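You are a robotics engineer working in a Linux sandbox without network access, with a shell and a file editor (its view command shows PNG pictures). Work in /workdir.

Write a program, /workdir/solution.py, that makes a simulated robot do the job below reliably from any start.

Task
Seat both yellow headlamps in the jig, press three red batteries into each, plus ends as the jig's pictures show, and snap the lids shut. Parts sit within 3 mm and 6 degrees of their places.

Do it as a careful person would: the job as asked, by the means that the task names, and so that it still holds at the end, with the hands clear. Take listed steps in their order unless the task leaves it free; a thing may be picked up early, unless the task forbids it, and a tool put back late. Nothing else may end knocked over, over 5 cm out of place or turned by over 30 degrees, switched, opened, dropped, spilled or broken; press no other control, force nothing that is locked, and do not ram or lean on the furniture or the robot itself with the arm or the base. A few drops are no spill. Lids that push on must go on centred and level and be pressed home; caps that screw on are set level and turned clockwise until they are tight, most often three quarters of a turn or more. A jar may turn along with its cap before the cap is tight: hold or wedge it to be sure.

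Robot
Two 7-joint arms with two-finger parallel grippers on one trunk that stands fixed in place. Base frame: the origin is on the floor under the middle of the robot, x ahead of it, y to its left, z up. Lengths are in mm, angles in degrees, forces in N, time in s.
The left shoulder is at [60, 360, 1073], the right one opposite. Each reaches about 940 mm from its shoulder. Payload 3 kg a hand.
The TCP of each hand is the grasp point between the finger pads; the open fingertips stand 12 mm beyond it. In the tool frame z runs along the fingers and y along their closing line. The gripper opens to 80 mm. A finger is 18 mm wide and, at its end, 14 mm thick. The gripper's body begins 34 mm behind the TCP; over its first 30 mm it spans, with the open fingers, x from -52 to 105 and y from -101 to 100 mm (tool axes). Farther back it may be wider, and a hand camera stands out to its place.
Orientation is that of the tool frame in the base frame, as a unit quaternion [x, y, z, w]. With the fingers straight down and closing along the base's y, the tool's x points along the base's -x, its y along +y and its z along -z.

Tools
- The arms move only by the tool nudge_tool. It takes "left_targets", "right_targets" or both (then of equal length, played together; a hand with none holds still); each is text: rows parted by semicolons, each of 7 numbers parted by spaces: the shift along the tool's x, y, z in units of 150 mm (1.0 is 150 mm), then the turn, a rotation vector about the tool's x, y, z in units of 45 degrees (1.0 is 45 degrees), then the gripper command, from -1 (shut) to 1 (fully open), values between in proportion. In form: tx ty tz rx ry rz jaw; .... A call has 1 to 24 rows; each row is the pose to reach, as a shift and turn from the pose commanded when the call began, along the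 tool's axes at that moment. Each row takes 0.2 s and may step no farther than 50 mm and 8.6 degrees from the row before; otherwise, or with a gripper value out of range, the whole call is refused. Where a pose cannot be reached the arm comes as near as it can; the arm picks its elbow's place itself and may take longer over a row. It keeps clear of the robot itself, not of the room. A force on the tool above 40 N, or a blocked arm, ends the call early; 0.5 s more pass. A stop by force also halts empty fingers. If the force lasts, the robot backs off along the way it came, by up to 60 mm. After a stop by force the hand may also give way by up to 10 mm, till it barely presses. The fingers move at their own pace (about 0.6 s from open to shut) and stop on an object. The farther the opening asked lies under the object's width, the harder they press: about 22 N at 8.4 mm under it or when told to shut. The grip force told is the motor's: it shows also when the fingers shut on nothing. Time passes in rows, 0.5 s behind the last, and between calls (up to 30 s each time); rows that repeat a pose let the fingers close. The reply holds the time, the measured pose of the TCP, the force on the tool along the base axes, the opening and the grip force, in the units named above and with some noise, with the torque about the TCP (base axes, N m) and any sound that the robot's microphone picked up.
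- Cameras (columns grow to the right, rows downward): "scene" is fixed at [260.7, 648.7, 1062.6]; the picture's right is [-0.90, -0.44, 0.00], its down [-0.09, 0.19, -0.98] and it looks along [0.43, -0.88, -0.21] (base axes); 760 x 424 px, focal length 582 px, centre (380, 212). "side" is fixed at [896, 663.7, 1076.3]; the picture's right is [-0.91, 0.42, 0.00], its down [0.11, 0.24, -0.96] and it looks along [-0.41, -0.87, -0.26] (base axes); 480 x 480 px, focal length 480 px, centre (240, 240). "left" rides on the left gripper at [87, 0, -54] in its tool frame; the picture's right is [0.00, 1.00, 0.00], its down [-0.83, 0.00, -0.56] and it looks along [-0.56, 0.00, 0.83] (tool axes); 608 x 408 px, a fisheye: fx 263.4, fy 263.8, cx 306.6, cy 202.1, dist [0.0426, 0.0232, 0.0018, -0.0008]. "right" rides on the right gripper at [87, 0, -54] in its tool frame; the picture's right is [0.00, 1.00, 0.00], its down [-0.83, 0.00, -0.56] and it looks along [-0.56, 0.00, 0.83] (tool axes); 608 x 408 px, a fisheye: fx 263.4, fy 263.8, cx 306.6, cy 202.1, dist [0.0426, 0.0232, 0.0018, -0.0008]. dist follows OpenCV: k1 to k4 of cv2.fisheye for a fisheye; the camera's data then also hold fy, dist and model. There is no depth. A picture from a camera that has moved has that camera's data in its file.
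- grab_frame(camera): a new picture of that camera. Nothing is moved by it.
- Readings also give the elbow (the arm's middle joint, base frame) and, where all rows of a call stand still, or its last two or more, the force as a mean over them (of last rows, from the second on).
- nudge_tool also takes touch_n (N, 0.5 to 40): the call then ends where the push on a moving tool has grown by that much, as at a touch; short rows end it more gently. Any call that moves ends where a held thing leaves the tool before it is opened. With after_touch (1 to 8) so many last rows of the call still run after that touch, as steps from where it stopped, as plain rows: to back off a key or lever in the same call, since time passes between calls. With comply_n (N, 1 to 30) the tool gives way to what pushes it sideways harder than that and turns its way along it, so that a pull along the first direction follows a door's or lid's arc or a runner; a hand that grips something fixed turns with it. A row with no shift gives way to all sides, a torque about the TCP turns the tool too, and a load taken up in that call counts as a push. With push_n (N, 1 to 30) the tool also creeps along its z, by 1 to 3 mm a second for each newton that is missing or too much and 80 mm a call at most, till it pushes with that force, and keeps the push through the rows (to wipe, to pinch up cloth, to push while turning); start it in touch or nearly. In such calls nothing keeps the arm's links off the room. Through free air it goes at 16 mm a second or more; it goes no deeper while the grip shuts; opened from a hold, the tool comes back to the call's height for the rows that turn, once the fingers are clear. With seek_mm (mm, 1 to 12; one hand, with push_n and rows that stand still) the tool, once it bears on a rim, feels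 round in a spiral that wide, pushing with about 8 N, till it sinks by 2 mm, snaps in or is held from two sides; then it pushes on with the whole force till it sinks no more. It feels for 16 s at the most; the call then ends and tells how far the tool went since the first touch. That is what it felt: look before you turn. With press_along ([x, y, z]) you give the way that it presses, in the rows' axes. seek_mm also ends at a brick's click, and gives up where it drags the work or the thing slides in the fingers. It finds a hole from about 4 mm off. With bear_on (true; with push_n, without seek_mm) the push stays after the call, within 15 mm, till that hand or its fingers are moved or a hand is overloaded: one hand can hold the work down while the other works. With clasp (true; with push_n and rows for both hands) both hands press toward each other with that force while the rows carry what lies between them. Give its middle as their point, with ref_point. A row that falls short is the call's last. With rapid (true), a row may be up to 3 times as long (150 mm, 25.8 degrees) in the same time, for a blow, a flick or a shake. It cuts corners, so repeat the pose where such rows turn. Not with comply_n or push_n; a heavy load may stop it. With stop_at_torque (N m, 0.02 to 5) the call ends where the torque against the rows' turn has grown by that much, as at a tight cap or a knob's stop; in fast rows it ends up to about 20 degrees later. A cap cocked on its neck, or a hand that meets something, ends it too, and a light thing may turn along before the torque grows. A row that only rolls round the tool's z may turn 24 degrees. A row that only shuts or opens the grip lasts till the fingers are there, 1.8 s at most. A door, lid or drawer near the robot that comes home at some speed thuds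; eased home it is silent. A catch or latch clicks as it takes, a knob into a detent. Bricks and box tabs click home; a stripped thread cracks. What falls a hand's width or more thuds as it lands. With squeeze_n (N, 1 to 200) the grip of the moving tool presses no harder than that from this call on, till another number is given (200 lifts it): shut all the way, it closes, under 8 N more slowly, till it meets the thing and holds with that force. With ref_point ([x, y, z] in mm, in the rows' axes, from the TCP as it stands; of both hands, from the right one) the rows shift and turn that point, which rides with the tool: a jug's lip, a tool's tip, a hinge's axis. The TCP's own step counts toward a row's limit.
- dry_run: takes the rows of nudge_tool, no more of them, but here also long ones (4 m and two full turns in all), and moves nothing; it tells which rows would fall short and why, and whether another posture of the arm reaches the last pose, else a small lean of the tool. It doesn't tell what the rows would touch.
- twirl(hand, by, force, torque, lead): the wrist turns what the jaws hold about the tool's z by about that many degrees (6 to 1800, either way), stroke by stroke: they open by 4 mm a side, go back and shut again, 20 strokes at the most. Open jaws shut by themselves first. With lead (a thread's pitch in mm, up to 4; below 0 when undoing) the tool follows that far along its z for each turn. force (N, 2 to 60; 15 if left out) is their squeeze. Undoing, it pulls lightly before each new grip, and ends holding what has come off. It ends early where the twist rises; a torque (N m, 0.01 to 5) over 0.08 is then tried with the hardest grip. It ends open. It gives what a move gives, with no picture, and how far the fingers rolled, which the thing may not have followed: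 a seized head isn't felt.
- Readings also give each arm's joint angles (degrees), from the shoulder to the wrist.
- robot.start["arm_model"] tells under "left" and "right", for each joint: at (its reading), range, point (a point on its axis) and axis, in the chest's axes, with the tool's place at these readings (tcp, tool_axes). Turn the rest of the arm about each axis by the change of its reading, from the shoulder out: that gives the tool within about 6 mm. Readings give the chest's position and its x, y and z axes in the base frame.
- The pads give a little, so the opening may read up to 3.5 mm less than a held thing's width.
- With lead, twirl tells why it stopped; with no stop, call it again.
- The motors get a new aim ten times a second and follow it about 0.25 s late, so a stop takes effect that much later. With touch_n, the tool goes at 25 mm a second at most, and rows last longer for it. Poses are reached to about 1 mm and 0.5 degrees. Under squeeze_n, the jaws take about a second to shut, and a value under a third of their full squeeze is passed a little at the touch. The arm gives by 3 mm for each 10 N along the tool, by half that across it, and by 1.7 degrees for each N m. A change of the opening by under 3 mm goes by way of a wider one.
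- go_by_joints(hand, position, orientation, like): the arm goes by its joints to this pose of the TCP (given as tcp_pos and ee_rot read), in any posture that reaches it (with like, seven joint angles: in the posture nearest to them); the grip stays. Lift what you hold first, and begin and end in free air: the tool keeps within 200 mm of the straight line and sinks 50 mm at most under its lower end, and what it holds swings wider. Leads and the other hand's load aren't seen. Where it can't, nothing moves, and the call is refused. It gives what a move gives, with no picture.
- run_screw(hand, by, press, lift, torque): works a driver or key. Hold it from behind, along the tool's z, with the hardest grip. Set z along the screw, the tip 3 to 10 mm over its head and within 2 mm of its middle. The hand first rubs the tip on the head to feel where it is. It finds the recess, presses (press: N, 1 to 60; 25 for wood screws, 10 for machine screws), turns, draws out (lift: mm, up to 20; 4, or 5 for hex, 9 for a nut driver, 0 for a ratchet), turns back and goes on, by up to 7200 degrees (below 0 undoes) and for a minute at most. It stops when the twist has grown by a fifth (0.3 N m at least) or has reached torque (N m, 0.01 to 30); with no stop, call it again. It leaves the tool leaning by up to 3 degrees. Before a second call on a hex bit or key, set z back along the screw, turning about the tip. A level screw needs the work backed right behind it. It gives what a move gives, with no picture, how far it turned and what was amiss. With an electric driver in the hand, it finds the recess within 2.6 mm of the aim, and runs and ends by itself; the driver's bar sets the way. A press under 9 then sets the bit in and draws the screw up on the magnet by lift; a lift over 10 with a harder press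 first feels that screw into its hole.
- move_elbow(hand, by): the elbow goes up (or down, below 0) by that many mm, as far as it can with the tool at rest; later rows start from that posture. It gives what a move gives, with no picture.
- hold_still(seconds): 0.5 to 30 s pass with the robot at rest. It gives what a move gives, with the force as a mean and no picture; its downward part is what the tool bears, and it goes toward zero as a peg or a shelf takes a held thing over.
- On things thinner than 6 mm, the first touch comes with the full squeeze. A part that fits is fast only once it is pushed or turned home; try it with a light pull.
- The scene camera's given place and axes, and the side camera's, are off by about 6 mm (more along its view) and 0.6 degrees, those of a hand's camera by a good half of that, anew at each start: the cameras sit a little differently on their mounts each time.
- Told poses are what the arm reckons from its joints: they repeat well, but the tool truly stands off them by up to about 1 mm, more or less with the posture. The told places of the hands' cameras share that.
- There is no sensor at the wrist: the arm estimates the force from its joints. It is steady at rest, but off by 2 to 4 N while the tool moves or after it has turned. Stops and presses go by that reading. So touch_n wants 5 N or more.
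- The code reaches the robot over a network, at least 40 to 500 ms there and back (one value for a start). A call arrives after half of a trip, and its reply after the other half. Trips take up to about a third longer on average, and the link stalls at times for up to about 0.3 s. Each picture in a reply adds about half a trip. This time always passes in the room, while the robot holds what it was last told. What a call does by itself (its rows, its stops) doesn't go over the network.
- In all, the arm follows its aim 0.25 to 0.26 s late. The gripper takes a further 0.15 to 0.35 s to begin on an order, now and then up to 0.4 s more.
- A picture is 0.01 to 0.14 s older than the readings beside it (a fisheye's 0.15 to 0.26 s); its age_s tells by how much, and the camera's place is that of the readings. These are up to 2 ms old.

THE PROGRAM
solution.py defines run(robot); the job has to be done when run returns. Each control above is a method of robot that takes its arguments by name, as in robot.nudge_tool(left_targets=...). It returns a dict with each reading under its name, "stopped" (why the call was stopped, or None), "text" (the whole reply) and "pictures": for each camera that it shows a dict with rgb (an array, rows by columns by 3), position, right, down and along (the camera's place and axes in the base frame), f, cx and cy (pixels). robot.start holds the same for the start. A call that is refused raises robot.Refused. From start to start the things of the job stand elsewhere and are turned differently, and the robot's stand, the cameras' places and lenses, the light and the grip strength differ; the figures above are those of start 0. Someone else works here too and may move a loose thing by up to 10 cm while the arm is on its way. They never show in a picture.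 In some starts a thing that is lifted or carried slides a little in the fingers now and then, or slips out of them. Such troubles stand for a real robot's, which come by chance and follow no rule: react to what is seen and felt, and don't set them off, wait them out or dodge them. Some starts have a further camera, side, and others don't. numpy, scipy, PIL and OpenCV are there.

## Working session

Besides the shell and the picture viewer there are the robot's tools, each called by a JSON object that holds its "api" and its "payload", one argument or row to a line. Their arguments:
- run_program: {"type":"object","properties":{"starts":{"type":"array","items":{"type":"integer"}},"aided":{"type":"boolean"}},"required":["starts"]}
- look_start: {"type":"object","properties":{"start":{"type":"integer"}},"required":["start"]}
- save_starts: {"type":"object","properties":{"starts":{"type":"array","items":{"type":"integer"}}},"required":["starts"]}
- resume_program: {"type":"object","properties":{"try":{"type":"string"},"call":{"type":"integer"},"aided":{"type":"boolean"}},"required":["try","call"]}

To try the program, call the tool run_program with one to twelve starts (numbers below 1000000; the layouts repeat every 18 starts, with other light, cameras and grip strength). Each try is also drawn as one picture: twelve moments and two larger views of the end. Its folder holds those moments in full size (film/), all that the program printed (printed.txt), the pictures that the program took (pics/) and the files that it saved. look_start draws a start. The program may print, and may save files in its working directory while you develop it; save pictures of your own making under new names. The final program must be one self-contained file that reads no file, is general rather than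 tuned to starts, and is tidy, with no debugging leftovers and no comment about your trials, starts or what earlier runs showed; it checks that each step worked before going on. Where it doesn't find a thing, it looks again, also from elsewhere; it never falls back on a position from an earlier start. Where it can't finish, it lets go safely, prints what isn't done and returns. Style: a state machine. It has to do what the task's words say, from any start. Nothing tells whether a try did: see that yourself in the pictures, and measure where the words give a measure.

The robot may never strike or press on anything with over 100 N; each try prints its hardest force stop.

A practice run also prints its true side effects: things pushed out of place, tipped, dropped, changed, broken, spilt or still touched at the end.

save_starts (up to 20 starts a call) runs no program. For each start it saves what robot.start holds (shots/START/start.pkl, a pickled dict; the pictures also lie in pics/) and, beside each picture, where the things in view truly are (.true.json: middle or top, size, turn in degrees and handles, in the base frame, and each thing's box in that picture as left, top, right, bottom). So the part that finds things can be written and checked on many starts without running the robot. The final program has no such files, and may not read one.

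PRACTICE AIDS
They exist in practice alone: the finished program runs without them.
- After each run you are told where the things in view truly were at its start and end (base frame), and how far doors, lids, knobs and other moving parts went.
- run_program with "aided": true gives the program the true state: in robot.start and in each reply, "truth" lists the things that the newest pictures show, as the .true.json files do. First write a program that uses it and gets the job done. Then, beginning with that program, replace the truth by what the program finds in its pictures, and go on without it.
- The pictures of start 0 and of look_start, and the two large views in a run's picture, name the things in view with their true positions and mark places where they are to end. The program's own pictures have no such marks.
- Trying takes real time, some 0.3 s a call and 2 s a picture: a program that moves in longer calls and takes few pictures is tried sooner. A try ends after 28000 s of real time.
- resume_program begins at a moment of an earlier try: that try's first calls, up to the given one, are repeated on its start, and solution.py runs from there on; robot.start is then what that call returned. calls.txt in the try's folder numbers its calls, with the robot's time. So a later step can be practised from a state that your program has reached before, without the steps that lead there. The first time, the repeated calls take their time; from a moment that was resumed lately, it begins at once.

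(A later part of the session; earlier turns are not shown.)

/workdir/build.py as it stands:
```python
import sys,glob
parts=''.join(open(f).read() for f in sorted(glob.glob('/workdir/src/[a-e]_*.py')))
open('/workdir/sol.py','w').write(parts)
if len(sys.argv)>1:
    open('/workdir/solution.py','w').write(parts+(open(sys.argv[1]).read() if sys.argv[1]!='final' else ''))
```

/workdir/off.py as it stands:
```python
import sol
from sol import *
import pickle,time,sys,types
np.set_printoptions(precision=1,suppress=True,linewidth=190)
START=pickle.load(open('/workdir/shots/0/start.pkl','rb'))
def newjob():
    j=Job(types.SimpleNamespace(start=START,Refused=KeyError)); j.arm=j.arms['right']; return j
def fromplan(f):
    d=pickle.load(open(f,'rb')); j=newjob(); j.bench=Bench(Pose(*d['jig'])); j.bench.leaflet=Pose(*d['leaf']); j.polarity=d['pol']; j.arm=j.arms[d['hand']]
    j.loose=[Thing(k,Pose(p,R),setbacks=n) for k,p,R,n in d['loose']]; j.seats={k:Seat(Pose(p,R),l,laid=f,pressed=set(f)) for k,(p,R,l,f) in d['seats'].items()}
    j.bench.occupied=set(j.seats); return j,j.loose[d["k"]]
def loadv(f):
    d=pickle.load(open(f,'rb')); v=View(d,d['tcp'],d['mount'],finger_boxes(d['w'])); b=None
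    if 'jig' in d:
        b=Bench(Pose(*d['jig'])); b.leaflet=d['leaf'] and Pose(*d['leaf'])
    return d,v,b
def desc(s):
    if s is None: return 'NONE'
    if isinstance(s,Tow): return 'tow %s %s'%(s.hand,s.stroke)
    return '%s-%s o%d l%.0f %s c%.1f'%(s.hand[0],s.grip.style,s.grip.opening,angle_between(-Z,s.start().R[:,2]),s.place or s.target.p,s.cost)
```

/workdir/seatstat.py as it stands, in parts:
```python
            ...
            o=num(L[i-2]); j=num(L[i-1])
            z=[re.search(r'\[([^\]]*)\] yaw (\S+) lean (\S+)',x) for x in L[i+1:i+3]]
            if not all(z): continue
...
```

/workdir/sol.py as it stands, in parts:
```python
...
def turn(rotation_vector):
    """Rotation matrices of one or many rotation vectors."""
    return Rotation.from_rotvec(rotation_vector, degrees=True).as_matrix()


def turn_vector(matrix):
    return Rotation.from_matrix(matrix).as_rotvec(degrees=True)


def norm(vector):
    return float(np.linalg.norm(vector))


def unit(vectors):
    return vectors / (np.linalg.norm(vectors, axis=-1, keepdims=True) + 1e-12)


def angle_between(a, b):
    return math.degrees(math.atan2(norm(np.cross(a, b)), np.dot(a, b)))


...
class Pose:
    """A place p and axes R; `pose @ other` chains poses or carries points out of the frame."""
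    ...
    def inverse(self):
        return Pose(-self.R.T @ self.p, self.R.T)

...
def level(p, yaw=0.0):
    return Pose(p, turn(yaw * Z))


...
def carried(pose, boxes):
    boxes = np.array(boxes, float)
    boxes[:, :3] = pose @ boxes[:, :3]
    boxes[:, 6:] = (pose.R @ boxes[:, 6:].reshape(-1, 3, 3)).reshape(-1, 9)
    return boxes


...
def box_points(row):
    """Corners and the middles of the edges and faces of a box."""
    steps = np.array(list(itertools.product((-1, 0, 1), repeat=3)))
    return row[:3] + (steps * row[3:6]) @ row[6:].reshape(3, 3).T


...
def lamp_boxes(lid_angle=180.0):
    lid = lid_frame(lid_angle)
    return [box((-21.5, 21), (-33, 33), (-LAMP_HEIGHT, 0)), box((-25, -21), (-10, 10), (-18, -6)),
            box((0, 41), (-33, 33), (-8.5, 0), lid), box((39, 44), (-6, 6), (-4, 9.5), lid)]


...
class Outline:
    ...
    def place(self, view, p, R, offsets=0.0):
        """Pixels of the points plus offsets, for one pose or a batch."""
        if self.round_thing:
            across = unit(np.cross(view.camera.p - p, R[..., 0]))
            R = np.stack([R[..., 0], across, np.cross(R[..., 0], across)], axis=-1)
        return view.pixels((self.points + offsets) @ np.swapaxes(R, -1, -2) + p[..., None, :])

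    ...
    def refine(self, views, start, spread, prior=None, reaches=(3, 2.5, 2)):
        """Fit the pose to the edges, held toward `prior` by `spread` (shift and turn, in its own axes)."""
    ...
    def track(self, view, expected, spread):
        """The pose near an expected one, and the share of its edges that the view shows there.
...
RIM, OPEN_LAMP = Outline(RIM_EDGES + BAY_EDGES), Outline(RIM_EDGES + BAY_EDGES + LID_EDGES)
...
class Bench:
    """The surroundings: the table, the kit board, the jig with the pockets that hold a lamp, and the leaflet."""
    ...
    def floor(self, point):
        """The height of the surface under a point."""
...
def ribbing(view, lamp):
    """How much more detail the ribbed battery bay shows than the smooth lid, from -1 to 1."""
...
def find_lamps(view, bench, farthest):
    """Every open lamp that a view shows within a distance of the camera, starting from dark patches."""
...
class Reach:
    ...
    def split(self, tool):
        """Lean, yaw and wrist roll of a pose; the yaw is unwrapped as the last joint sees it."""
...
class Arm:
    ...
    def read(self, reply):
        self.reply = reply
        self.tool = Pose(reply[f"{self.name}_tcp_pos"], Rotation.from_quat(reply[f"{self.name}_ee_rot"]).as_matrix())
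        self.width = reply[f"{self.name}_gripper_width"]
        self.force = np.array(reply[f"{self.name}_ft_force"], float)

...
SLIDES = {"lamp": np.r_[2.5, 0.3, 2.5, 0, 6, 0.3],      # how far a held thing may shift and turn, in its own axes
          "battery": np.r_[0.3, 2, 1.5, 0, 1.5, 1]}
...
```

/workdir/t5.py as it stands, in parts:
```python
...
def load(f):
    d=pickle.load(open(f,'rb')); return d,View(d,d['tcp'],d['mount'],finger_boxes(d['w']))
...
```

```bash
cd /workdir && grep -n "" runs/035_start39668/log.txt | grep -v "pic v" | awk '/seat_lamp/{c++} c>=1' | cut -c1-190 | sed -n 1,175p
```

```text
60:seat_lamp 
61:     #39 t=72 l [784.  120.6 799.8] yaw 0 lean 1 f [0.3 2.4 0.9] w 65.2 e296  
62:     #40 t=74 l [784.2 119.8 789.3] yaw 0 lean 1 f [-2.3  1.6  0.3] w 65.2 e295 stopped in row 8 (left hand): the force on the tool changed by as much as was asked; the c 
63:     #41 t=76 l [784.2 119.7 789.3] yaw 0 lean 1 f [-0.8  1.  -0.7] w 74.2 e295  
64:     #42 t=78 l [784.6 119.9 829.1] yaw 0 lean 1 f [-3.7  1.2 -0.6] w 74.2 e297  
65:     #43 t=80 l [829.3 146.1 900.2] yaw 30 lean 0 f [-2.1 -0.8 -1.8] w 80.0 e287  
67:     track JIG [766.7  71.1 766.1] d [-1.5  0.8  0. ] [0.  0.  0.1] sup 1.00 TRUE [768.0, 70.0, 762.0] y-90.0 t0
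68:     track OPEN_LAMP [784.4 120.  788.5] d [ 1.  -1.1  1.4] [ 2.9 -1.5  0.4] sup 0.64 TRUE [785.0, 120.0, 777.0] y90.0 t0
69:     track RIM [784.7 120.4 787.3] d [ 1.3 -0.7  0.3] [ 0.1 -0.  -0.1] sup 0.62 TRUE [785.0, 120.0, 777.0] y90.0 t0
70:choose@44 [('b', 836, 244, 755, 0), ('b', 646, -2, 744, 0), ('b', 903, -182, 743, 0), ('b', 688, -88, 755, 0), ('b', 790, -186, 753, 0), ('b', 741, -79, 755, 0), ('l', 648, 228, 782, 0)]
71:look [648.  227.8 782.5]
72:     plan left lamp open 80 (0,) cost 1.2 0.2s
73:     #45 t=82 l [672.9 227.8 919.8] yaw 0 lean 0 f [-2.1  0.9 -0.1] w 80.0 e353  
75:     plan left lamp open 80 (0,) cost 1.2 0.1s
76:aim 
77:     #47 t=85 l [637.7 239.2 798.1] yaw 1 lean 6 f [-1.6  0.7 -0.8] w 80.0 e349  
79:     tri [646.  240.5 766.1] -> [645.8 240.2 767.2] yaw -180 tilt 18 [69. 54.] TRUE [650.0, 238.0, 756.0] y-90.0 t18
80:     #49 t=87 l [642.1 241.9 783.8] yaw -1 lean 9 f [-2.1 -0.3  0.6] w 80.0 e379  
81:grasp 
82:     #50 t=89 l [647.2 240.1 767.6] yaw -1 lean 9 f [-2.   0.2 -2. ] w 80.0 e376  
83:     #51 t=90 l [647.1 240.4 767.5] yaw -2 lean 9 f [-0.5  0.8 -1.3] w 65.5 e375  
84:     #52 t=92 l [637.4 243.9 797.8] yaw -2 lean 9 f [ 0.  -0.4 -2.5] w 65.5 e378  
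85:carry 
86:     #53 t=97 l [747.4  78.6 880.2] yaw -135 lean 10 f [-1.2  3.3 -4.1] w 65.5 e348  
87:     #54 t=99 l [781.   20.1 819. ] yaw -180 lean 10 f [-1.6  2.  -4.4] w 65.5 e293  
89:     track OPEN_LAMP [782.   19.8 816.8] d [-0.2 -0.3 -1.6] [-0.  -0.1 -0.6] sup 0.44 TRUE [782.0, 19.0, 807.0] y90.0 t6
90:     track JIG [767.8  70.1 766.1] d [ 1.1 -1.  -0. ] [-0. -0.  0.] sup 0.55 TRUE [768.0, 70.0, 762.0] y-90.0 t0
91:seat_lamp 
92:     #56 t=101 l [783.2  20.3 801.8] yaw -180 lean 10 f [-1.7  3.5 -2.6] w 65.5 e288  
93:     #57 t=103 l [784.   20.7 792.7] yaw -179 lean 10 f [ 0.8 -1.7  1.1] w 65.5 e286 stopped in row 8 (left hand): the force on the tool changed by as much as was asked; the c 
94:     #58 t=104 l [781.9  20.2 801. ] yaw -180 lean 10 f [-0.2 -2.4 -0.2] w 65.5 e289  
95:     #59 t=106 l [782.4  20.7 795.1] yaw -180 lean 10 f [3.5 0.6 1.2] w 65.5 e288 stopped in row 6 (left hand): the force on the tool changed by as much as was asked; the c 
96:     #60 t=108 l [783.8  20.2 800.5] yaw -179 lean 10 f [-1.   1.6 -1.3] w 65.5 e287  
97:     #61 t=110 l [784.2  20.2 792.9] yaw -180 lean 10 f [-0.2 -0.6  1.2] w 65.5 e287 stopped in row 7 (left hand): the force on the tool changed by as much as was asked; the c 
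98:     #62 t=111 l [783.2  21.8 800.7] yaw -179 lean 10 f [0.2 0.2 0.5] w 65.5 e288  
99:     #63 t=113 l [783.8  22.1 792.7] yaw -179 lean 10 f [ 1.8 -0.7  1.6] w 65.5 e286 stopped in row 8 (left hand): the force on the tool changed by as much as was asked; the c 
100:     #64 t=114 l [783.1  18.4 801. ] yaw -180 lean 10 f [ 0.4  0.1 -1.2] w 65.5 e285  
101:     #65 t=116 l [783.7  18.7 792.8] yaw -180 lean 10 f [ 1.5 -1.1  2.7] w 65.5 e285 stopped in row 7 (left hand): the force on the tool changed by as much as was asked; the c 
102:     #66 t=118 l [780.6  20.7 801.3] yaw -179 lean 10 f [ 2.5 -0.4  1.9] w 65.5 e288  
103:     #67 t=120 l [783.3  20.4 793.4] yaw -179 lean 10 f [ 2.1 -1.3 -2. ] w 65.5 e286 stopped in row 8 (left hand): the force on the tool changed by as much as was asked; the c 
104:     #68 t=121 l [783.1  20.6 801.1] yaw -180 lean 10 f [-1.8  0.  -1.1] w 65.5 e287  
105:     #69 t=123 l [784.3  20.1 792.8] yaw -179 lean 10 f [ 0.  -0.1 -0.3] w 65.5 e284 stopped in row 8 (left hand): the force on the tool changed by as much as was asked; the c 
106:  !! Setback('the lamp stops 4 mm too high')
107:recover 
108:     #70 t=125 l [784.8  20.1 824.1] yaw -180 lean 10 f [0.7 0.2 1.3] w 65.5 e287  
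109:carry 
110:     #71 t=126 l [783.4  20.3 822. ] yaw -180 lean 10 f [ 1.  -0.8  0.5] w 65.5 e289  
112:     track OPEN_LAMP [784.4  20.3 819.7] d [ 0.   0.3 -0.2] [-0.  -0.3 -0.4] sup 0.45 TRUE [785.0, 20.0, 810.0] y91.0 t6
113:     track JIG [767.4  70.3 766.1] d [-0.4  0.2  0. ] [0.  0.  0.1] sup 0.57 TRUE [767.0, 70.0, 762.0] y-90.0 t0
114:seat_lamp 
115:     #73 t=128 l [783.2  20.1 801.1] yaw -179 lean 10 f [1.4 0.  0.7] w 65.5 e285  
116:     #74 t=130 l [783.7  20.4 792.8] yaw -179 lean 10 f [-1.3 -1.9  1.5] w 65.5 e283 stopped in row 7 (left hand): the force on the tool changed by as much as was asked; the c 
117:     #75 t=131 l [780.9  20.4 801.4] yaw -179 lean 10 f [-0.3  0.5  1. ] w 65.5 e287  
118:     #76 t=133 l [783.5  21.1 792.7] yaw -180 lean 10 f [ 1.3 -1.  -0.8] w 65.5 e284 stopped in row 8 (left hand): the force on the tool changed by as much as was asked; the c 
119:     #77 t=134 l [782.1  19.7 801.3] yaw -179 lean 9 f [-2.3 -1.6 -1.1] w 65.5 e285  
120:     #78 t=136 l [784.1  20.8 793. ] yaw -179 lean 10 f [0.8 1.1 0.3] w 65.5 e282 stopped in row 9 (left hand): the force on the tool changed by as much as was asked; the c 
121:     #79 t=138 l [782.7  21.8 800.5] yaw -179 lean 10 f [ 1.5  1.1 -2.7] w 65.5 e285  
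122:     #80 t=140 l [783.1  22.2 792.5] yaw -179 lean 10 f [-1.3 -1.8  2.5] w 65.5 e284 stopped in row 7 (left hand): the force on the tool changed by as much as was asked; the c 
123:     #81 t=141 l [782.7  18.3 801. ] yaw -179 lean 10 f [-2.2  1.   1.9] w 65.5 e282  
124:     #82 t=143 l [783.6  18.6 792.9] yaw -179 lean 10 f [ 0.6 -1.  -0.4] w 65.5 e281 stopped in row 7 (left hand): the force on the tool changed by as much as was asked; the c 
125:     #83 t=144 l [779.4  20.  801.4] yaw -179 lean 10 f [ 0.   0.7 -0.7] w 65.5 e286  
126:     #84 t=146 l [782.2  20.5 794.8] yaw -179 lean 10 f [ 2.3 -2.2 -1.5] w 65.5 e283 stopped in row 8 (left hand): the force on the tool changed by as much as was asked; the c 
127:     #85 t=147 l [783.   20.1 800.2] yaw -179 lean 9 f [ 0.7 -2.3 -1.4] w 65.5 e283  
128:     #86 t=149 l [784.4  19.7 794.2] yaw -179 lean 9 f [-1.2  0.7  0.3] w 65.5 e280 stopped in row 6 (left hand): the force on the tool changed by as much as was asked; the c 
129:  !! Setback('the lamp stops 5 mm too high')
130:recover 
131:     #87 t=151 l [784.6  19.9 825.9] yaw -179 lean 9 f [ 0.2  0.2 -0.4] w 65.5 e285  
132:carry 
133:     #88 t=154 l [636.5 179.7 794.2] yaw -179 lean 10 f [-1.8  0.9 -0.2] w 65.5 e405  
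135:set_down 
136:     #90 t=155 l [637.1 180.2 774. ] yaw -179 lean 10 f [-0.2  1.  -0.9] w 65.5 e403  
137:     #91 t=157 l [637.1 180.6 765.8] yaw -179 lean 10 f [-0.3  0.1  0.9] w 65.5 e402 stopped in row 6 (left hand): the force on the tool changed by as much as was asked; the c 
138:     #92 t=159 l [637.1 180.6 765.8] yaw -179 lean 10 f [-0.9 -0.1  0.2] w 73.5 e401  
139:     #93 t=161 l [636.4 180.2 805.7] yaw -179 lean 10 f [1.  1.3 1.1] w 73.5 e405  
140:choose@93 [('b', 836, 244, 755, 0), ('b', 646, -2, 744, 0), ('b', 903, -182, 743, 0), ('b', 688, -88, 755, 0), ('b', 790, -186, 753, 0), ('b', 741, -79, 755, 0), ('l', 757, 132, 814, 0),
141:check_jig 
142:     #94 t=163 l [700.2  48.7 927.3] yaw -149 lean 0 f [-0.4  0.3 -0.5] w 79.5 e330  
144:     track JIG [767.9  69.7 766.1] d [-0.2 -0.1  0. ] [-0.  0. -0.] sup 1.00 TRUE [767.0, 70.0, 762.0] y-90.0 t0
145:choose@95 [('b', 836, 244, 755, 0), ('b', 646, -2, 744, 0), ('b', 903, -182, 743, 0), ('b', 688, -88, 755, 0), ('b', 790, -186, 753, 0), ('b', 741, -79, 755, 0), ('l', 757, 132, 814, 0),
146:look [756.5 131.8 814.2]
147:     plan left lamp open 80 (0,) cost 1.2 0.1s
148:     #96 t=166 l [732.1 131.4 955.8] yaw -180 lean 0 f [0.  0.  0.1] w 79.5 e373  
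150:choose@97 [('b', 836, 244, 755, 0), ('b', 646, -2, 744, 0), ('b', 903, -182, 743, 0), ('b', 688, -88, 755, 0), ('b', 790, -186, 753, 0), ('b', 741, -79, 755, 0), ('l', 639, 180, 762, 2)]
151:look [639.4 180.3 762.1]
152:     plan left lamp open 80 (0,) cost 1.2 0.1s
153:     #98 t=170 l [594.8 164.7 896.5] yaw -147 lean 12 f [-0.7  1.1  1.3] w 79.5 e387  
155:     plan left lamp open 80 (0,) cost 1.2 0.1s
156:aim 
157:     #100 t=173 l [636.6 181.2 791.6] yaw -178 lean 10 f [ 0.9 -1.2  1.4] w 79.5 e400  
159:     tri [638.5 180.9 760.1] -> [638.2 181.4 761.7] yaw 2 tilt 0 [81. 67.] TRUE [638.0, 181.0, 750.0] y93.0 t0
160:     #102 t=175 l [636.7 181.  777.3] yaw -178 lean 10 f [-0.2  1.5  0.1] w 79.5 e400  
161:grasp 
162:     #103 t=176 l [637.1 181.4 761. ] yaw -178 lean 10 f [ 2.9 -1.7 -0.9] w 79.5 e396  
163:     #104 t=179 l [637.1 181.4 760.8] yaw -178 lean 10 f [ 2.1 -1.1 -1.9] w 65.4 e396  
164:     #105 t=180 l [636.8 181.2 792.7] yaw -178 lean 10 f [ 0.9 -0.2  0.2] w 65.4 e399  
165:carry 
166:     #106 t=183 l [782.5  19.4 818.8] yaw -180 lean 10 f [-0.4 -1.1  0.7] w 65.4 e284  
168:     track OPEN_LAMP [783.6  19.4 819.8] d [-0.1  0.   1.5] [-0.   0.2 -0. ] sup 0.60 TRUE [784.0, 19.0, 809.0] y90.0 t0
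169:     track JIG [766.7  70.6 766.1] d [-1.2  0.9  0. ] [0. 0. 0.] sup 0.43 TRUE [767.0, 70.0, 762.0] y-90.0 t0
170:seat_lamp 
171:     #108 t=185 l [782.   20.3 798.3] yaw -180 lean 10 f [ 1.2 -0.9 -1.6] w 65.4 e282  
172:     #109 t=187 l [782.7  20.  787.8] yaw -180 lean 10 f [ 1.1 -0.1  1.6] w 65.4 e280 stopped in row 8 (left hand): the force on the tool changed by as much as was asked; the c 
173:     #110 t=189 l [782.6  20.  787.7] yaw -181 lean 10 f [1.6 1.3 2.6] w 74.4 e280  
174:     #111 t=191 l [782.7  20.8 828.2] yaw -181 lean 10 f [1.5 1.2 1.8] w 74.4 e286  
175:     #112 t=192 l [731.   20.1 899.8] yaw -180 lean 0 f [0.4 2.4 1. ] w 80.0 e302  
177:     track JIG [767.   69.6 766.1] d [ 0.3 -1.   0. ] [ 0.   0.  -0.1] sup 1.00 TRUE [767.0, 70.0, 762.0] y-90.0 t0
178:     track OPEN_LAMP [783.6  19.6 790.3] d [0.2 0.1 3.2] [-0.3 -1.3 -0.2] sup 0.51 TRUE [784.0, 20.0, 777.0] y90.0 t0
179:  !! Setback('the headlamp does not sit in its pocket')
180:recover 
181:choose@113 [('b', 836, 244, 755, 0), ('b', 646, -2, 744, 0), ('b', 903, -182, 743, 0), ('b', 688, -88, 755, 0), ('b', 790, -186, 753, 0), ('b', 741, -79, 755, 0), ('l', 784, 20, 790, 3)]
182:check_jig 
183:     #114 t=195 l [669.8 103.7 916.1] yaw -210 lean 12 f [-0.4 -0.4  2.6] w 80.0 e399  
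185:     track JIG [766.3  69.  766.1] d [-0.  0.  0.] [-0.  0.  0.] sup 1.00 TRUE [767.0, 70.0, 762.0] y-90.0 t0
186:choose@115 [('b', 836, 244, 755, 0), ('b', 646, -2, 744, 0), ('b', 903, -182, 743, 0), ('b', 688, -88, 755, 0), ('b', 790, -186, 753, 0), ('b', 741, -79, 755, 0), ('l', 784, 20, 790, 3)]
187:look [783.6  19.6 790.3]
188:     plan left lamp open 80 (0,) cost 1.2 0.1s
189:     #116 t=197 l [740.   54.5 920.3] yaw -211 lean 12 f [0.8 1.2 1.4] w 80.0 e357  
191:     plan left lamp open 80 (0,) cost 1.2 0.1s
192:aim 
193:     #118 t=202 l [783.5  18.9 820.1] yaw -180 lean 10 f [1.1 1.5 1. ] w 80.0 e281  
195:     tri [784.8  18.9 787.1] -> [784.2  19.4 787.9] yaw -1 tilt 3 [48. 37.] TRUE [784.0, 20.0, 777.0] y90.0 t0
196:  !! Setback('the lamp is not where it was a moment ago')
197:recover 
198:choose@119 [('b', 836, 244, 755, 0), ('b', 646, -2, 744, 0), ('b', 903, -182, 743, 0), ('b', 688, -88, 755, 0), ('b', 790, -186, 753, 0), ('b', 742, -82, 755, 0), ('l', 785, 19, 787, 4),
199:check_jig 
200:     #120 t=204 l [736.5  68.5 913.3] yaw -180 lean 0 f [0.2 1.1 3. ] w 80.0 e330  
202:     track JIG [767.1  69.5 766.1] d [-0.2 -0.   0. ] [-0.  0.  0.] sup 1.00 TRUE [767.0, 70.0, 762.0] y-90.0 t0
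203:choose@121 [('b', 836, 244, 755, 0), ('b', 646, -2, 744, 0), ('b', 903, -182, 743, 0), ('b', 688, -88, 755, 0), ('b', 790, -186, 753, 0), ('b', 742, -82, 755, 0), ('l', 785, 19, 787, 4),
204:inspect 
205:     #122 t=206 l [729.9 119.4 881.3] yaw -180 lean 0 f [0.7 1.3 0.6] w 80.0 e366  
207:     track RIM [784.5 119.  787.8] d [ 0.4 -0.4  0.7] [-0.   0.2  0.1] sup 0.64 TRUE [785.0, 119.0, 777.0] y90.0 t0
208:     track BATTERY [772.7 119.5 782.6] d [ 0.4 -0.   0. ] [-0.   0.2  0. ] sup 0.03 TRUE [834.0, 242.0, 756.0] y-167.0 t0
209:     track BATTERY [784.5 118.3 782.6] d [0.7 0.  0.1] [ 0.   0.4 -0. ] sup 0.03 TRUE [834.0, 242.0, 756.0] y-167.0 t0
210:     track BATTERY [796.3 119.6 782.6] d [ 0.7 -0.   0.1] [-0.   0.4  0. ] sup 0.03 TRUE [834.0, 242.0, 756.0] y-167.0 t0
211:choose@123 [('b', 834, 243, 754, 0), ('b', 646, -2, 744, 0), ('b', 903, -182, 743, 0), ('b', 688, -88, 755, 0), ('b', 790, -186, 753, 0), ('b', 742, -82, 755, 0), ('l', 785, 19, 787, 4),
212:look [577.7 -29.1 755.5]
213:     plan NONE
214:     #124 t=208 l [538.3  13.3 897.3] yaw -210 lean 0 f [-0.7  1.   0.2] w 80.0 e358  
216:choose@125 [('b', 834, 243, 754, 0), ('b', 903, -182, 743, 0), ('b', 688, -88, 755, 0), ('b', 790, -186, 753, 0), ('b', 742, -82, 755, 0), ('l', 785, 19, 787, 4), ('b', 647, -2, 743, 0)]
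217:look [784.8  18.9 787.1]
218:     plan left lamp open 80 (0,) cost 1.2 0.1s
219:     #126 t=211 l [760.6  19.5 930.1] yaw -180 lean 0 f [-1.8  0.8  1.2] w 80.0 e279  
221:     plan left lamp open 80 (0,) cost 1.2 0.1s
222:aim 
223:     #128 t=215 l [781.9  19.2 822.3] yaw -181 lean 12 f [-2.1 -0.9  1.7] w 80.0 e285  
225:     tri [785.2  19.4 789.9] -> [785.7  20.7 791.5] yaw -3 tilt 4 [35. 40.] TRUE [784.0, 20.0, 777.0] y90.0 t0
226:  !! Setback('the lamp is not where it was a moment ago')
227:recover 
228:choose@129 [('b', 834, 243, 754, 0), ('b', 903, -182, 743, 0), ('b', 688, -88, 755, 0), ('b', 790, -186, 753, 0), ('b', 742, -82, 755, 0), ('b', 647, -2, 743, 0), ('l', 785, 19, 790, 5)]
229:check_jig 
230:     #130 t=217 l [669.7  62.8 919.2] yaw -151 lean 12 f [-0.3  0.6  1.9] w 80.0 e353  
232:     track JIG [767.8  69.8 766.1] d [-0.  -0.2  0. ] [-0.  0.  0.] sup 1.00 TRUE [767.0, 70.0, 762.0] y-90.0 t0
233:choose@131 [('b', 834, 243, 754, 0), ('b', 903, -182, 743, 0), ('b', 688, -88, 755, 0), ('b', 790, -186, 753, 0), ('b', 742, -82, 755, 0), ('b', 647, -2, 743, 0), ('l', 785, 19, 790, 5)]
234:inspect 
235:     #132 t=219 l [736.5  92.  880.7] yaw -151 lean 0 f [-0.5  2.4  1.5] w 80.0 e337  
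237:     track RIM [784.9 119.1 787.6] d [ 0.2 -0.7  0.5] [-0.   0.1 -0.3] sup 0.64 TRUE [785.0, 119.0, 777.0] y90.0 t0
238:     track BATTERY [773.1 118.5 782.7] d [-0.7 -0.   0.1] [ 0.  -0.2 -0. ] sup 0.03 TRUE [834.0, 242.0, 756.0] y-167.0 t0
239:     track BATTERY [784.9 119.2 782.6] d [-0.1 -0.  -0. ] [ 0. -0.  0.] sup 0.03 TRUE [834.0, 242.0, 756.0] y-167.0 t0
240:     track BATTERY [796.7 118.6 782.7] d [-0.4 -0.   0.1] [ 0.  -0.1 -0. ] sup 0.03 TRUE [834.0, 242.0, 756.0] y-167.0 t0
241:choose@133 [('b', 834, 243, 754, 0), ('b', 903, -182, 743, 0), ('b', 688, -88, 755, 0), ('b', 790, -186, 753, 0), ('b', 742, -82, 755, 0), ('b', 647, -2, 743, 0), ('l', 785, 19, 790, 5)]
242:look [785.2  19.4 789.9]
243:     plan left lamp open 80 (0,) cost 1.2 0.2s
244:     #134 t=222 l [711.1  42.4 904.5] yaw -181 lean 24 f [0.2 2.5 0.3] w 80.0 e352  
246:     plan left lamp open 80 (0,) cost 1.2 0.1s
247:aim 
248:     #136 t=226 l [783.3  19.3 820. ] yaw -182 lean 10 f [ 0.7  0.3 -1.1] w 80.0 e283  
250:     tri [784.4  19.3 787.1] -> [783.7  20.3 788.8] yaw -1 tilt 1 [55. 30.] TRUE [784.0, 20.0, 777.0] y90.0 t0
251:     #138 t=228 l [782.3  19.4 803.3] yaw -181 lean 10 f [-0.7  1.1  1.4] w 80.0 e280  
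252:grasp 
253:     #139 t=229 l [782.4  20.3 788.2] yaw -181 lean 10 f [0.  0.2 0.7] w 80.0 e280  
254:     #140 t=230 l [782.2  20.2 788. ] yaw -181 lean 10 f [0.3 0.5 0. ] w 65.4 e280  
255:     #141 t=232 l [782.   20.5 819.4] yaw -181 lean 10 f [ 2.1 -1.3 -1.9] w 65.4 e284  
256:carry 
257:     #142 t=233 l [782.5  19.5 820.2] yaw -180 lean 10 f [ 0.8 -0.3 -0.3] w 65.4 e282  
259:     track OPEN_LAMP [784.   19.6 820.9] d [0.3 0.1 1.3] [ 0.  -0.   0.2] sup 0.61 TRUE [784.0, 19.0, 810.0] y90.0 t0
```

```bash
cd /workdir && python build.py final && cat > lampstat.py <<'E'
from off import *
import glob
from multiprocessing import Pool
def job(f):
    d,v,b=loadv(f)
    if b is None or not b.leaflet or d['state'] not in('look','search','locate') or len(d['seats'])==2 or not d['truth']: return None
    b.occupied=set(d['seats'])
    out=[]
    for p in find_lamps(v,b,330 if d['state']=='look' else 450):
        s=OPEN_LAMP.refine([v],p,np.r_[8,8,8,10,10,10],reaches=(2,))[1][0]
        out.append((p.p,p.R,s,ribbing(v,p)))
    T=[t for t in d['truth'] if t['name']=='winter headlamp']
    return f,v.camera.p,d['jig'],d['seats'],out,T
if __name__=='__main__':
    fs=[f for r in('023','024','029','035') for f in sorted(glob.glob('runs/%s_*/v*.pkl'%r))]
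    with Pool(2) as P: R=[r for r in P.map(job,fs,8) if r]
    pickle.dump(R,open('tmp/lampstat.pkl','wb')); print(len(R))
E
time python lampstat.py && python - <<'E'
from off import *
R=pickle.load(open('tmp/lampstat.pkl','rb')); good=[];n=0
for f,eye,jig,seats,out,T in R:
    b=Bench(Pose(*jig))
    for p,Rm,s,rb in out:
        P=Pose(p,Rm); c=P@(0,0,-10.5); e=min([norm(c-t['centre']) for t in T] or [999])
        pts=np.vstack([box_points(r) for r in carried(P,lamp_boxes())]); gap=min(q[2]-b.floor(q) for q in pts)
        ray=min([norm(np.cross(unit(c-eye),t['centre']-eye)) for t in T] or [999])
        row=(f[5:],p,'e%.0f ray%.0f dist%.0f gap%.0f tilt%.0f s%.2f rb%.2f'%(e,ray,norm(p-eye),gap,angle_between(Rm[:,2],Z),s,rb),list(seats))
        if e>12: print(*row)
        else: good.append((norm(p-eye),gap,s,rb))
g=np.array(good); print(len(g)); 
for lo,hi in((0,200),(200,260),(260,340),(340,600)):
    h=g[(g[:,0]>=lo)&(g[:,0]<hi)]; print(lo,hi,len(h),'gap',np.percentile(h[:,1],[0,5,50,95,100]),'s',np.percentile(h[:,2],[0,5,50])*100,'rb',np.percentile(h[:,3],[0,5,50])*100)
E
```

```text
132
023_start10/v004.pkl [640.8 137.1 789.2] e77 ray36 dist207 gap-4 tilt22 s0.52 rb0.78 []
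023_start10/v005.pkl [652.5 294.2 782.7] e24 ray3 dist361 gap10 tilt21 s0.77 rb0.63 []
023_start11/v003.pkl [568.6  34.3 760.8] e108 ray107 dist205 gap-6 tilt9 s0.42 rb0.67 []
023_start12/v006.pkl [558.5  -3.7 773.9] e205 ray200 dist345 gap8 tilt12 s0.38 rb0.82 []
023_start12/v014.pkl [649.9 176.  783.6] e28 ray3 dist262 gap8 tilt7 s0.66 rb0.83 []
023_start12/v018.pkl [625.6 185.1 752.2] e20 ray4 dist219 gap-29 tilt16 s0.51 rb0.92 []
023_start13/v004.pkl [729.8 301.8 767.9] e55 ray45 dist377 gap-6 tilt22 s0.45 rb0.62 []
023_start23/v005.pkl [528.4 221.1 760.1] e126 ray101 dist422 gap-6 tilt7 s0.44 rb0.61 []
023_start23/v006.pkl [558.3  -4.4 768.5] e249 ray241 dist354 gap-6 tilt22 s0.41 rb0.74 []
023_start27/v010.pkl [810.6 139.6 811.6] e40 ray3 dist263 gap20 tilt6 s0.61 rb0.62 [1]
024_start15/v004.pkl [607.9  75.6 768. ] e63 ray34 dist298 gap-21 tilt30 s0.59 rb0.52 []
024_start15/v012.pkl [716.2 -12.7 809.1] e34 ray4 dist265 gap18 tilt6 s0.70 rb0.61 [1]
024_start16/v006.pkl [556.5  -6.4 775.7] e210 ray207 dist342 gap12 tilt5 s0.36 rb0.92 []
024_start16/v009.pkl [767.4 194.7 760.4] e14 ray6 dist277 gap-18 tilt10 s0.65 rb0.91 []
024_start18/v006.pkl [766.5 133.8 772. ] e24 ray19 dist376 gap-9 tilt14 s0.48 rb0.93 []
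024_start38/v005.pkl [687.1 214.8 774. ] e16 ray2 dist390 gap3 tilt19 s0.77 rb0.48 []
024_start38/v005.pkl [573.3 194.8 748.9] e112 ray100 dist444 gap-24 tilt18 s0.49 rb0.69 []
024_start38/v008.pkl [689.8 215.5 773.5] e16 ray2 dist323 gap3 tilt19 s0.75 rb0.58 []
024_start38/v011.pkl [693.9 229.5 780. ] e19 ray1 dist239 gap5 tilt23 s0.54 rb0.79 []
024_start53/v004.pkl [697.9 162.1 789.8] e33 ray4 dist282 gap-9 tilt7 s0.56 rb0.96 []
024_start53/v006.pkl [559.8  -6.9 771.6] e111 ray111 dist348 gap3 tilt14 s0.36 rb0.81 []
024_start53/v007.pkl [521.1 -61.8 750.4] e169 ray163 dist304 gap-23 tilt18 s0.37 rb0.72 []
024_start53/v008.pkl [550.7 155.6 770.6] e52 ray52 dist313 gap-6 tilt25 s0.42 rb0.99 []
029_start10/v005.pkl [504.6 297.8 745.6] e141 ray63 dist457 gap-29 tilt24 s0.41 rb0.68 []
029_start10/v005.pkl [652.8 293.1 783.2] e25 ray3 dist360 gap11 tilt21 s0.78 rb0.65 []
029_start15/v012.pkl [718.9 -19.9 806. ] e27 ray7 dist274 gap14 tilt6 s0.62 rb0.61 [1]
029_start4/v003.pkl [794.4 223.  797. ] e56 ray7 dist273 gap13 tilt18 s0.42 rb1.00 []
029_start4/v005.pkl [651.9 270.8 772.9] e14 ray2 dist393 gap4 tilt14 s0.81 rb0.58 []
029_start4/v005.pkl [515.6 245.  751.2] e136 ray121 dist451 gap-21 tilt19 s0.38 rb0.71 []
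029_start8/v003.pkl [525.4  31.3 761.3] e188 ray159 dist204 gap-12 tilt20 s0.38 rb0.68 []
035_start39668/v009.pkl [648.  227.8 782.5] e20 ray3 dist244 gap15 tilt17 s0.60 rb0.91 []
035_start39668/v013.pkl [756.5 131.9 814.2] e42 ray4 dist258 gap25 tilt5 s0.57 rb0.87 [1]
035_start39668/v020.pkl [768.6 137.2 812.8] e36 ray4 dist205 gap18 tilt13 s0.75 rb0.95 [1]
035_start39668/v025.pkl [577.7 -29.1 755.5] e211 ray133 dist334 gap-14 tilt18 s0.48 rb0.88 [1]
146
0 200 27 gap [-3.8 -3.  -0.6  2.3  3.2] s [55.2 61.1 81. ] rb [72.1 76.1 86.5]
200 260 44 gap [-13.7  -9.3  -1.1   1.6   6.1] s [43.1 47.7 78.4] rb [73.1 76.5 87.5]
260 340 50 gap [-3.8 -2.7  0.2  3.6  5.4] s [54.3 62.1 77.8] rb [28.9 61.7 81.2]
340 600 25 gap [-10.7  -9.8  -0.5   3.1   5.8] s [49.1 59.5 76.7] rb [40.8 52.7 72.8]
real	1m46.429s
user	3m24.769s
sys	0m2.298s
```

```bash
cd /workdir && grep -n "pic v" runs/035_start39668/log.txt | sed -n 8,22p; cat > /tmp/r2.py <<'E'
import sys; sys.path.insert(0,'/workdir')
from off import *
from mont import mont
def draw(d,v,poses,k=3):
    im=cv2.resize(d['rgb'][:,:,::-1].copy(),None,fx=k,fy=k,interpolation=cv2.INTER_CUBIC)
    for p,c in zip(poses,((0,0,255),(0,255,0),(255,0,255))):
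        for u,w in OPEN_LAMP.place(v,p.p,p.R): cv2.circle(im,(int((u+.5)*k),int((w+.5)*k)),1,c,-1)
    return im[120*k:360*k,180*k:440*k]
ims=[]
for n,c in ((15,(782.2,20.1,818.4)),(23,(783.7,19.4,818.3))):
    d,v,b=loadv('runs/035_start39668/v%03d.pkl'%n); print(n,d['state'],d['tcp'],[ (t['centre'],t['tilt'],t['foot_top_z']) for t in d['truth'] if t['name']=='winter headlamp'],[t['centre'] for t in d['truth'] if t['name']=='winter headlamp lid'])
    if d['state']!='carry': continue
    e=level(c,0); fits=[]
    for tilt in range(-12,13,3):
        p,s=OPEN_LAMP.refine([v],e@Pose(R=turn(tilt*Y)),SLIDES['lamp'],e); o=e.inverse()@p; fits.append(p)
        print(tilt,o.p,turn_vector(o.R),s.round(2)*100)
    ims.append(draw(d,v,[fits[4],fits[6]]))
cv2.imwrite('tmp/a.png',np.hstack(ims))
E
python /tmp/r2.py
```

```text
32:     pic v008
44:     pic v009
48:     pic v010
57:     pic v011
66:     pic v012
74:     pic v013
78:     pic v014
88:     pic v015
111:     pic v016
134:     pic v017
143:     pic v018
149:     pic v019
154:     pic v020
158:     pic v021
167:     pic v022
15 carry [781.   20.1 819. ] [([782.0, 19.0, 807.0], 6, [793.0, 821.0]), ([785.0, 120.0, 777.0], 0, [767.0, 788.0])] [[823.0, 20.0, 813.0]]
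-12 [ 0.6  0.1 -1. ] [-0.  -9.7 -0.2] [23.]
-9 [0.9 0.1 0.9] [-0.  -5.5 -0.2] [22.]
-6 [1.1 0.2 1.1] [-0.  -5.5 -0.3] [22.]
-3 [-1.8 -0.  -1.5] [-0.  -3.1 -0.2] [36.]
0 [ 0.4 -0.  -0.1] [-0.  -1.  -0.3] [34.]
3 [-0.3 -0.4 -1. ] [-0.   0.6 -0.8] [39.]
6 [-0.6 -0.2 -0.1] [-0.   3.8 -0.4] [26.]
9 [ 0.9 -0.2  0.6] [-0.   5.7  0.1] [24.]
12 [ 0.9 -0.2  0.5] [-0.   5.6  0.1] [25.]
23 seat_lamp [731.   20.1 899.8] [([784.0, 20.0, 777.0], 0, [767.0, 788.0]), ([785.0, 119.0, 777.0], 0, [767.0, 788.0])] [[825.0, 20.0, 784.0]]
```

```bash
cd /workdir && cat > carrystat.py <<'E'
from off import *
import glob,re
from multiprocessing import Pool
def cases():
    for lg in sorted(glob.glob('runs/02[3459]_*/log.txt')+glob.glob('runs/03[5-9]_*/log.txt')):
        L=open(lg).read().split('\n')
        for i,l in enumerate(L):
            if l.startswith('carry'):
                blk=[x for x in L[i+1:i+7]]
                for k,x in enumerate(blk[:-1]):
                    if 'pic v' in x and 'track OPEN_LAMP' in blk[k+1]:
                        g=re.findall(r'\[([^\]]*)\]',blk[k+1]); p,dp,dr=(np.array(q.split(),float) for q in g[:3])
                        yield lg[:-7]+x.split()[-1]+'.pkl',p-dp
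                        break
def job(c):
    f,p=c; d,v,b=loadv(f); e=level(p,0); out=[]
    T=[t for t in d['truth'] if t['name']=='winter headlamp']; t=min(T,key=lambda t:norm(p-t['centre'])) if T else None
    for sp in (np.r_[2.5,.3,2.5,0,6,.3],np.r_[2.5,.7,2.5,3,6,1]):
        q,s=OPEN_LAMP.track(v,e,sp); o=e.inverse()@q
        out.append('d%s r%s s%.2f err%s'%(o.p,turn_vector(o.R),s,t and q@(0,0,-10.5)-t['centre']))
    return '%-26s t%s  %-62s | %s'%(f[5:-4],t and t['tilt'],*out)
if __name__=='__main__':
    with Pool(2) as P: print('\n'.join(P.map(job,list(cases()))).replace('  ',' '))
E
python carrystat.py
```

```text
023_start10/v009      t0 d[-0.5 0.1 0.1] r[ 0.  0.6 -0.3] s0.66 err[-0.7 0.1 0.4] | d[-0.5 -0.1 0.1] r[0.8 0.5 0.1] s0.71 err[-0.7 0.  0.4]
023_start10/v013      t0 d[-0.4 0.  0.7] r[ 0.  1. -0.2] s0.70 err[-0.8 0.4 0.8] | d[-0.4 -0.1 0.7] r[ 0.3 1. -0.2] s0.70 err[-0.8 0.4 0.8]
023_start11/v011      t0 d[-0.6 -0. -0.1] r[-0.  0.6 0.2] s0.78 err[-0.9 -0.6 0.7] | d[-0.6 0. -0.2] r[-0.1 0.6 0.2] s0.80 err[-0.8 -0.6 0.6]
023_start11/v018      t0 d[0.3 0.2 0.3] r[ 0. -0.2 0. ] s0.63 err[-0.4 0.3 0.5]   | d[0.3 0.1 0.4] r[ 0.5 -0.1 -0. ] s0.64 err[-0.5 0.3 0.6]
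023_start12/v020      t0 d[-0.5 0.  1.1] r[-0.  0.3 0.3] s0.71 err[-0.8 0.4 0.9] | d[-0.5 -0.  1.1] r[0.1 0.3 0.6] s0.71 err[-0.8 0.4 0.9]
023_start12/v025      t0 d[0. 0.2 0.1] r[ 0. -0.4 -0.2] s0.64 err[ 0.9 -0.2 -0.2]   | d[0. 0.4 0.2] r[-0. -0.3 -0.3] s0.67 err[ 0.9 -0. -0.1]
023_start13/v008      t1 d[-0.6 0.2 -0.3] r[ 0.  0.1 -0.1] s0.75 err[-0.7 1.2 -0.2] | d[-0.5 0.1 -0.4] r[0.3 0.1 0. ] s0.76 err[-0.6 1.2 -0.3]
023_start13/v012      t1 d[-1.2 -0.1 1.2] r[-0.  1.4 0.9] s0.74 err[-0.5 0.4 -0.5] | d[-1.5 0.  1.4] r[-0.6 1.6 1.2] s0.78 err[-0.8 0.4 -0.3]
023_start23/v016      t0 d[ 0.3 -0. -0.3] r[-0.  0.4 0.8] s0.76 err[-0.9 -1.4 1.4] | d[ 0.2 -0. -0.2] r[-0.  0.4 1.2] s0.76 err[-1. -1.4 1.5]
023_start23/v020      t1 d[-1.3 -0.1 -0.2] r[-0.  1.4 0.5] s0.72 err[-0.8 -0.6 0.8] | d[-1.5 0.1 -0. ] r[-1.  1.5 0.2] s0.78 err[-1. -0.6 1. ]
023_start27/v008      t0 d[-0.  0.1 -1. ] r[ 0. -0.2 -0.1] s0.77 err[ 0.4 -0.  0.7] | d[-0.4 -0.1 -0.8] r[ 0.3 -0.1 0. ] s0.74 err[ 0.1 -0.1 0.9]
023_start27/v012      t1 d[ 0.3 0.3 -0.2] r[0. 0.5 0.1] s0.74 err[-0.1 0.3 -0.5]   | d[-0.3 -0. -0.1] r[0.6 0.5 0.2] s0.78 err[-0.7 0.1 -0.4]
024_start14/v012      t2 d[ 1.7 -0. -0. ] r[-0. -1.9 0.2] s0.31 err[ 1.8 -0.2 0.1] | d[0.5 0.2 0.2] r[-2. -1.  0.5] s0.52 err[ 0.5 -0.4 0.4]
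024_start14/v016      t2 d[0.4 0.3 0.1] r[ 0. -0.9 0.5] s0.60 err[-0.2 -0.5 0.8]   | d[ 0.5 -0. -0.3] r[ 2.2 -1.5 0.1] s0.67 err[ 0.1 -0.4 0.4]
024_start15/v010      t0 d[-1.3 -0.  0.5] r[-0.  0.9 0.2] s0.71 err[-1.3 -0.6 2. ] | d[-1.4 0.  0.5] r[-0.3 0.9 0.4] s0.72 err[-1.5 -0.6 2. ]
024_start15/v014      t1 d[-0.3 0.1 -0.8] r[ 0.  0.3 -0.1] s0.71 err[-0.8 0.2 0.8] | d[-0.4 0.2 -0.7] r[-0.1 0.4 -0.3] s0.69 err[-0.9 0.2 0.9]
024_start16/v013      t0 d[-0.3 0.  1.1] r[-0.  1.1 0.5] s0.78 err[-1.3 0.3 -0.1] | d[-0.3 0.  1. ] r[-0.3 1.1 0.6] s0.80 err[-1.3 0.3 -0.2]
024_start16/v017      t1 d[-0.2 -0.1 -1. ] r[-0.  0.6 0.5] s0.66 err[-1.2 0.1 0.6] | d[-0.7 0.2 -0.7] r[-1.1 0.9 -0.3] s0.74 err[-1.8 0.2 0.9]
024_start18/v012      t0 d[-0.1 0.2 1.3] r[-0.  0.3 0.1] s0.64 err[-0.3 0.4 0.8] | d[-0.1 0.3 1.2] r[-0.5 0.2 0.2] s0.67 err[-0.3 0.4 0.7]
024_start18/v016      t1 d[-0.5 0.1 1.2] r[-0.  0.9 0.6] s0.71 err[-0.5 -0.2 0.3] | d[-0.5 0.  1.1] r[-0.3 0.9 0.8] s0.72 err[-0.5 -0.3 0.2]
024_start38/v013      t0 d[-0.2 0.  0.2] r[-0. -0.3 -0.3] s0.64 err[-0.7 -1.2 0.4] | d[-0.2 0.1 0.2] r[ 0. -0.3 -0.3] s0.63 err[-0.7 -1.1 0.4]
024_start38/v017      t1 d[-0.4 0.2 -0.1] r[0. 0.2 0.5] s0.64 err[-0.7 -1.2 1.2]   | d[-0.4 -0.1 0. ] r[1.5 0.3 0.4] s0.66 err[-0.7 -1.2 1.3]
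024_start53/v018      t5 d[ 0.4 -0.1 -3.5] r[-0.  4.8 0.9] s0.70 err[-1.7 0.1 0.5] | d[ 0.7 0. -3.7] r[-0.5 4.6 1.1] s0.75 err[-1.3 0.1 0.3]
024_start53/v022      t1 d[-2.1 -0.1 -0.6] r[-0.  0.7 0.6] s0.72 err[-1.5 -0.4 0.6] | d[-1.9 -0.1 -0.7] r[-0.  0.6 0.9] s0.72 err[-1.3 -0.4 0.5]
025_start22/v009      t1 d[-0.1 0.3 0.9] r[ 0.  0.8 -0.5] s0.59 err[-0.7 0.1 0.7] | d[-0.1 -0.  0.8] r[1.3 0.6 0.2] s0.71 err[-0.6 0.  0.6]
025_start22/v021      t2 d[-0.5 0.2 0.5] r[ 0.  1.3 -0.4] s0.66 err[-1.3 1.  0.7] | d[-0.8 -0.2 0.6] r[1.2 1.3 0.6] s0.71 err[-1.5 0.8 0.8]
025_start24/v011      t1 d[0.4 0. 0.4] r[ 0.  1.1 -0.8] s0.67 err[ 0.5 0.5 -0.1]   | d[0.4 0. 0.4] r[ 0.4 1.1 -1. ] s0.64 err[ 0.5 0.6 -0.1]
025_start24/v021      t1 d[-0.  0.1 1.4] r[ 0. -1.  0.3] s0.59 err[ 0.3 0.4 -0.1] | d[ 0. -0.  1.3] r[ 0.6 -1.1 0.3] s0.64 err[ 0.3 0.4 -0.2]
025_start28/v013      t1 d[-1.2 -0.1 0.7] r[-0.  1.3 0.3] s0.78 err[-1.3 -0.9 0.8] | d[-1.3 -0.  0.8] r[-0.4 1.4 0.2] s0.76 err[-1.5 -0.9 0.9]
025_start28/v017      t2 d[-0.6 -0.3 0.4] r[-0.  0.4 0.2] s0.49 err[ 0.2 -0.1 -0.4] | d[-1.7 0.2 0.9] r[-2.3 1.4 0.4] s0.69 err[-1.2 -0.1 0.1]
029_start10/v008      t1 d[-0.6 0.2 0.9] r[ 0.  0.4 -0.5] s0.64 err[-0.6 -0.1 0.2] | d[-0.5 -0.1 0.8] r[1.2 0.2 0.2] s0.69 err[-0.4 -0.2 0.1]
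029_start10/v012      t1 d[ 0.3 -0.2 -0.1] r[-0.  0.8 0.6] s0.66 err[-0.4 -0.2 0.3] | d[ 0.7 -0. -0.3] r[-1.  0.6 0.6] s0.72 err[-0. -0.2 0.1]
029_start15/v010      t1 d[-0.9 -0.2 0.7] r[-0.  0.3 -0.1] s0.71 err[-1.3 0.  1. ] | d[-1.  0.  0.7] r[-0.7 0.2 -0.3] s0.75 err[-1.4 0.1 1. ]
029_start15/v014      t0 d[ 0.1 -0.2 -1. ] r[-0.  0.9 0.1] s0.72 err[-1. -0.5 0.9] | d[-0.5 0.1 -0.6] r[-0.6 1.2 -0.3] s0.71 err[-1.6 -0.3 1.3]
029_start4/v009      t1 d[-0.2 -0.2 0.6] r[-0.  1.  0.6] s0.67 err[-1.  0.3 0.8] | d[-0. -0.1 0.5] r[-0.7 0.8 0.5] s0.71 err[-0.9 0.2 0.7]
029_start4/v013      t1 d[0.2 0.2 0.6] r[ 0. -0.2 0.8] s0.54 err[-0.4 0.5 0.3]   | d[ 0.3 -0.2 0.5] r[ 2. -0.1 0.6] s0.72 err[-0.3 0.5 0.3]
029_start8/v008      t1 d[-0.9 0.  0.3] r[-0. -0.1 -0.3] s0.67 err[0.1 0.4 0.5]   | d[-1.  0.2 0.4] r[-0.5 -0.1 -1. ] s0.67 err[-0.  0.5 0.6]
029_start8/v012      t0 d[ 0.9 0.1 -1.4] r[ 0. -0.4 0. ] s0.67 err[1.8 0.4 0.2]   | d[ 0.8 -0. -1.4] r[ 0.1 -0.4 0.1] s0.66 err[1.7 0.3 0.2]
035_start39668/v011    t1 d[ 0.8 0.1 -1.1] r[ 0.  1.2 -0.4] s0.74 err[-0.2 -0.1 -0.1] | d[ 0.1 0. -0.6] r[ 0.7 1.3 -0.1] s0.75 err[-0.8 -0.  0.4]
035_start39668/v015    t6 d[-0.2 -0.5 -1.6] r[-0. -0.2 -0.8] s0.42 err[ 0.  0.6 -0.7] | d[-0.1 0.6 -0.5] r[-6.1 0.8 -0.4] s0.67 err[-0.1 0.6 0.5]
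035_start39668/v016    t6 d[ 0.  0.3 -0.1] r[-0. -0.4 -0.4] s0.46 err[-0.5 0.3 -0.7] | d[0.1 0.9 1. ] r[-6.  0.6 0.6] s0.67 err[-0.6 -0.2 0.4]
035_start39668/v022    t0 d[-0.1 -0.  1.5] r[-0.  0.1 -0.2] s0.60 err[-0.4 0.4 0.3] | d[-0.1 0.  1.5] r[-0.1 0.1 -0.2] s0.60 err[-0.4 0.4 0.3]
035_start39668/v036    t0 d[0.3 0. 1.3] r[-0. -0.1 -0.1] s0.61 err[0. 0.5 0.4]    | d[0.3 0. 1.3] r[-0.2 -0.1 -0.1] s0.61 err[0. 0.5 0.4]
```

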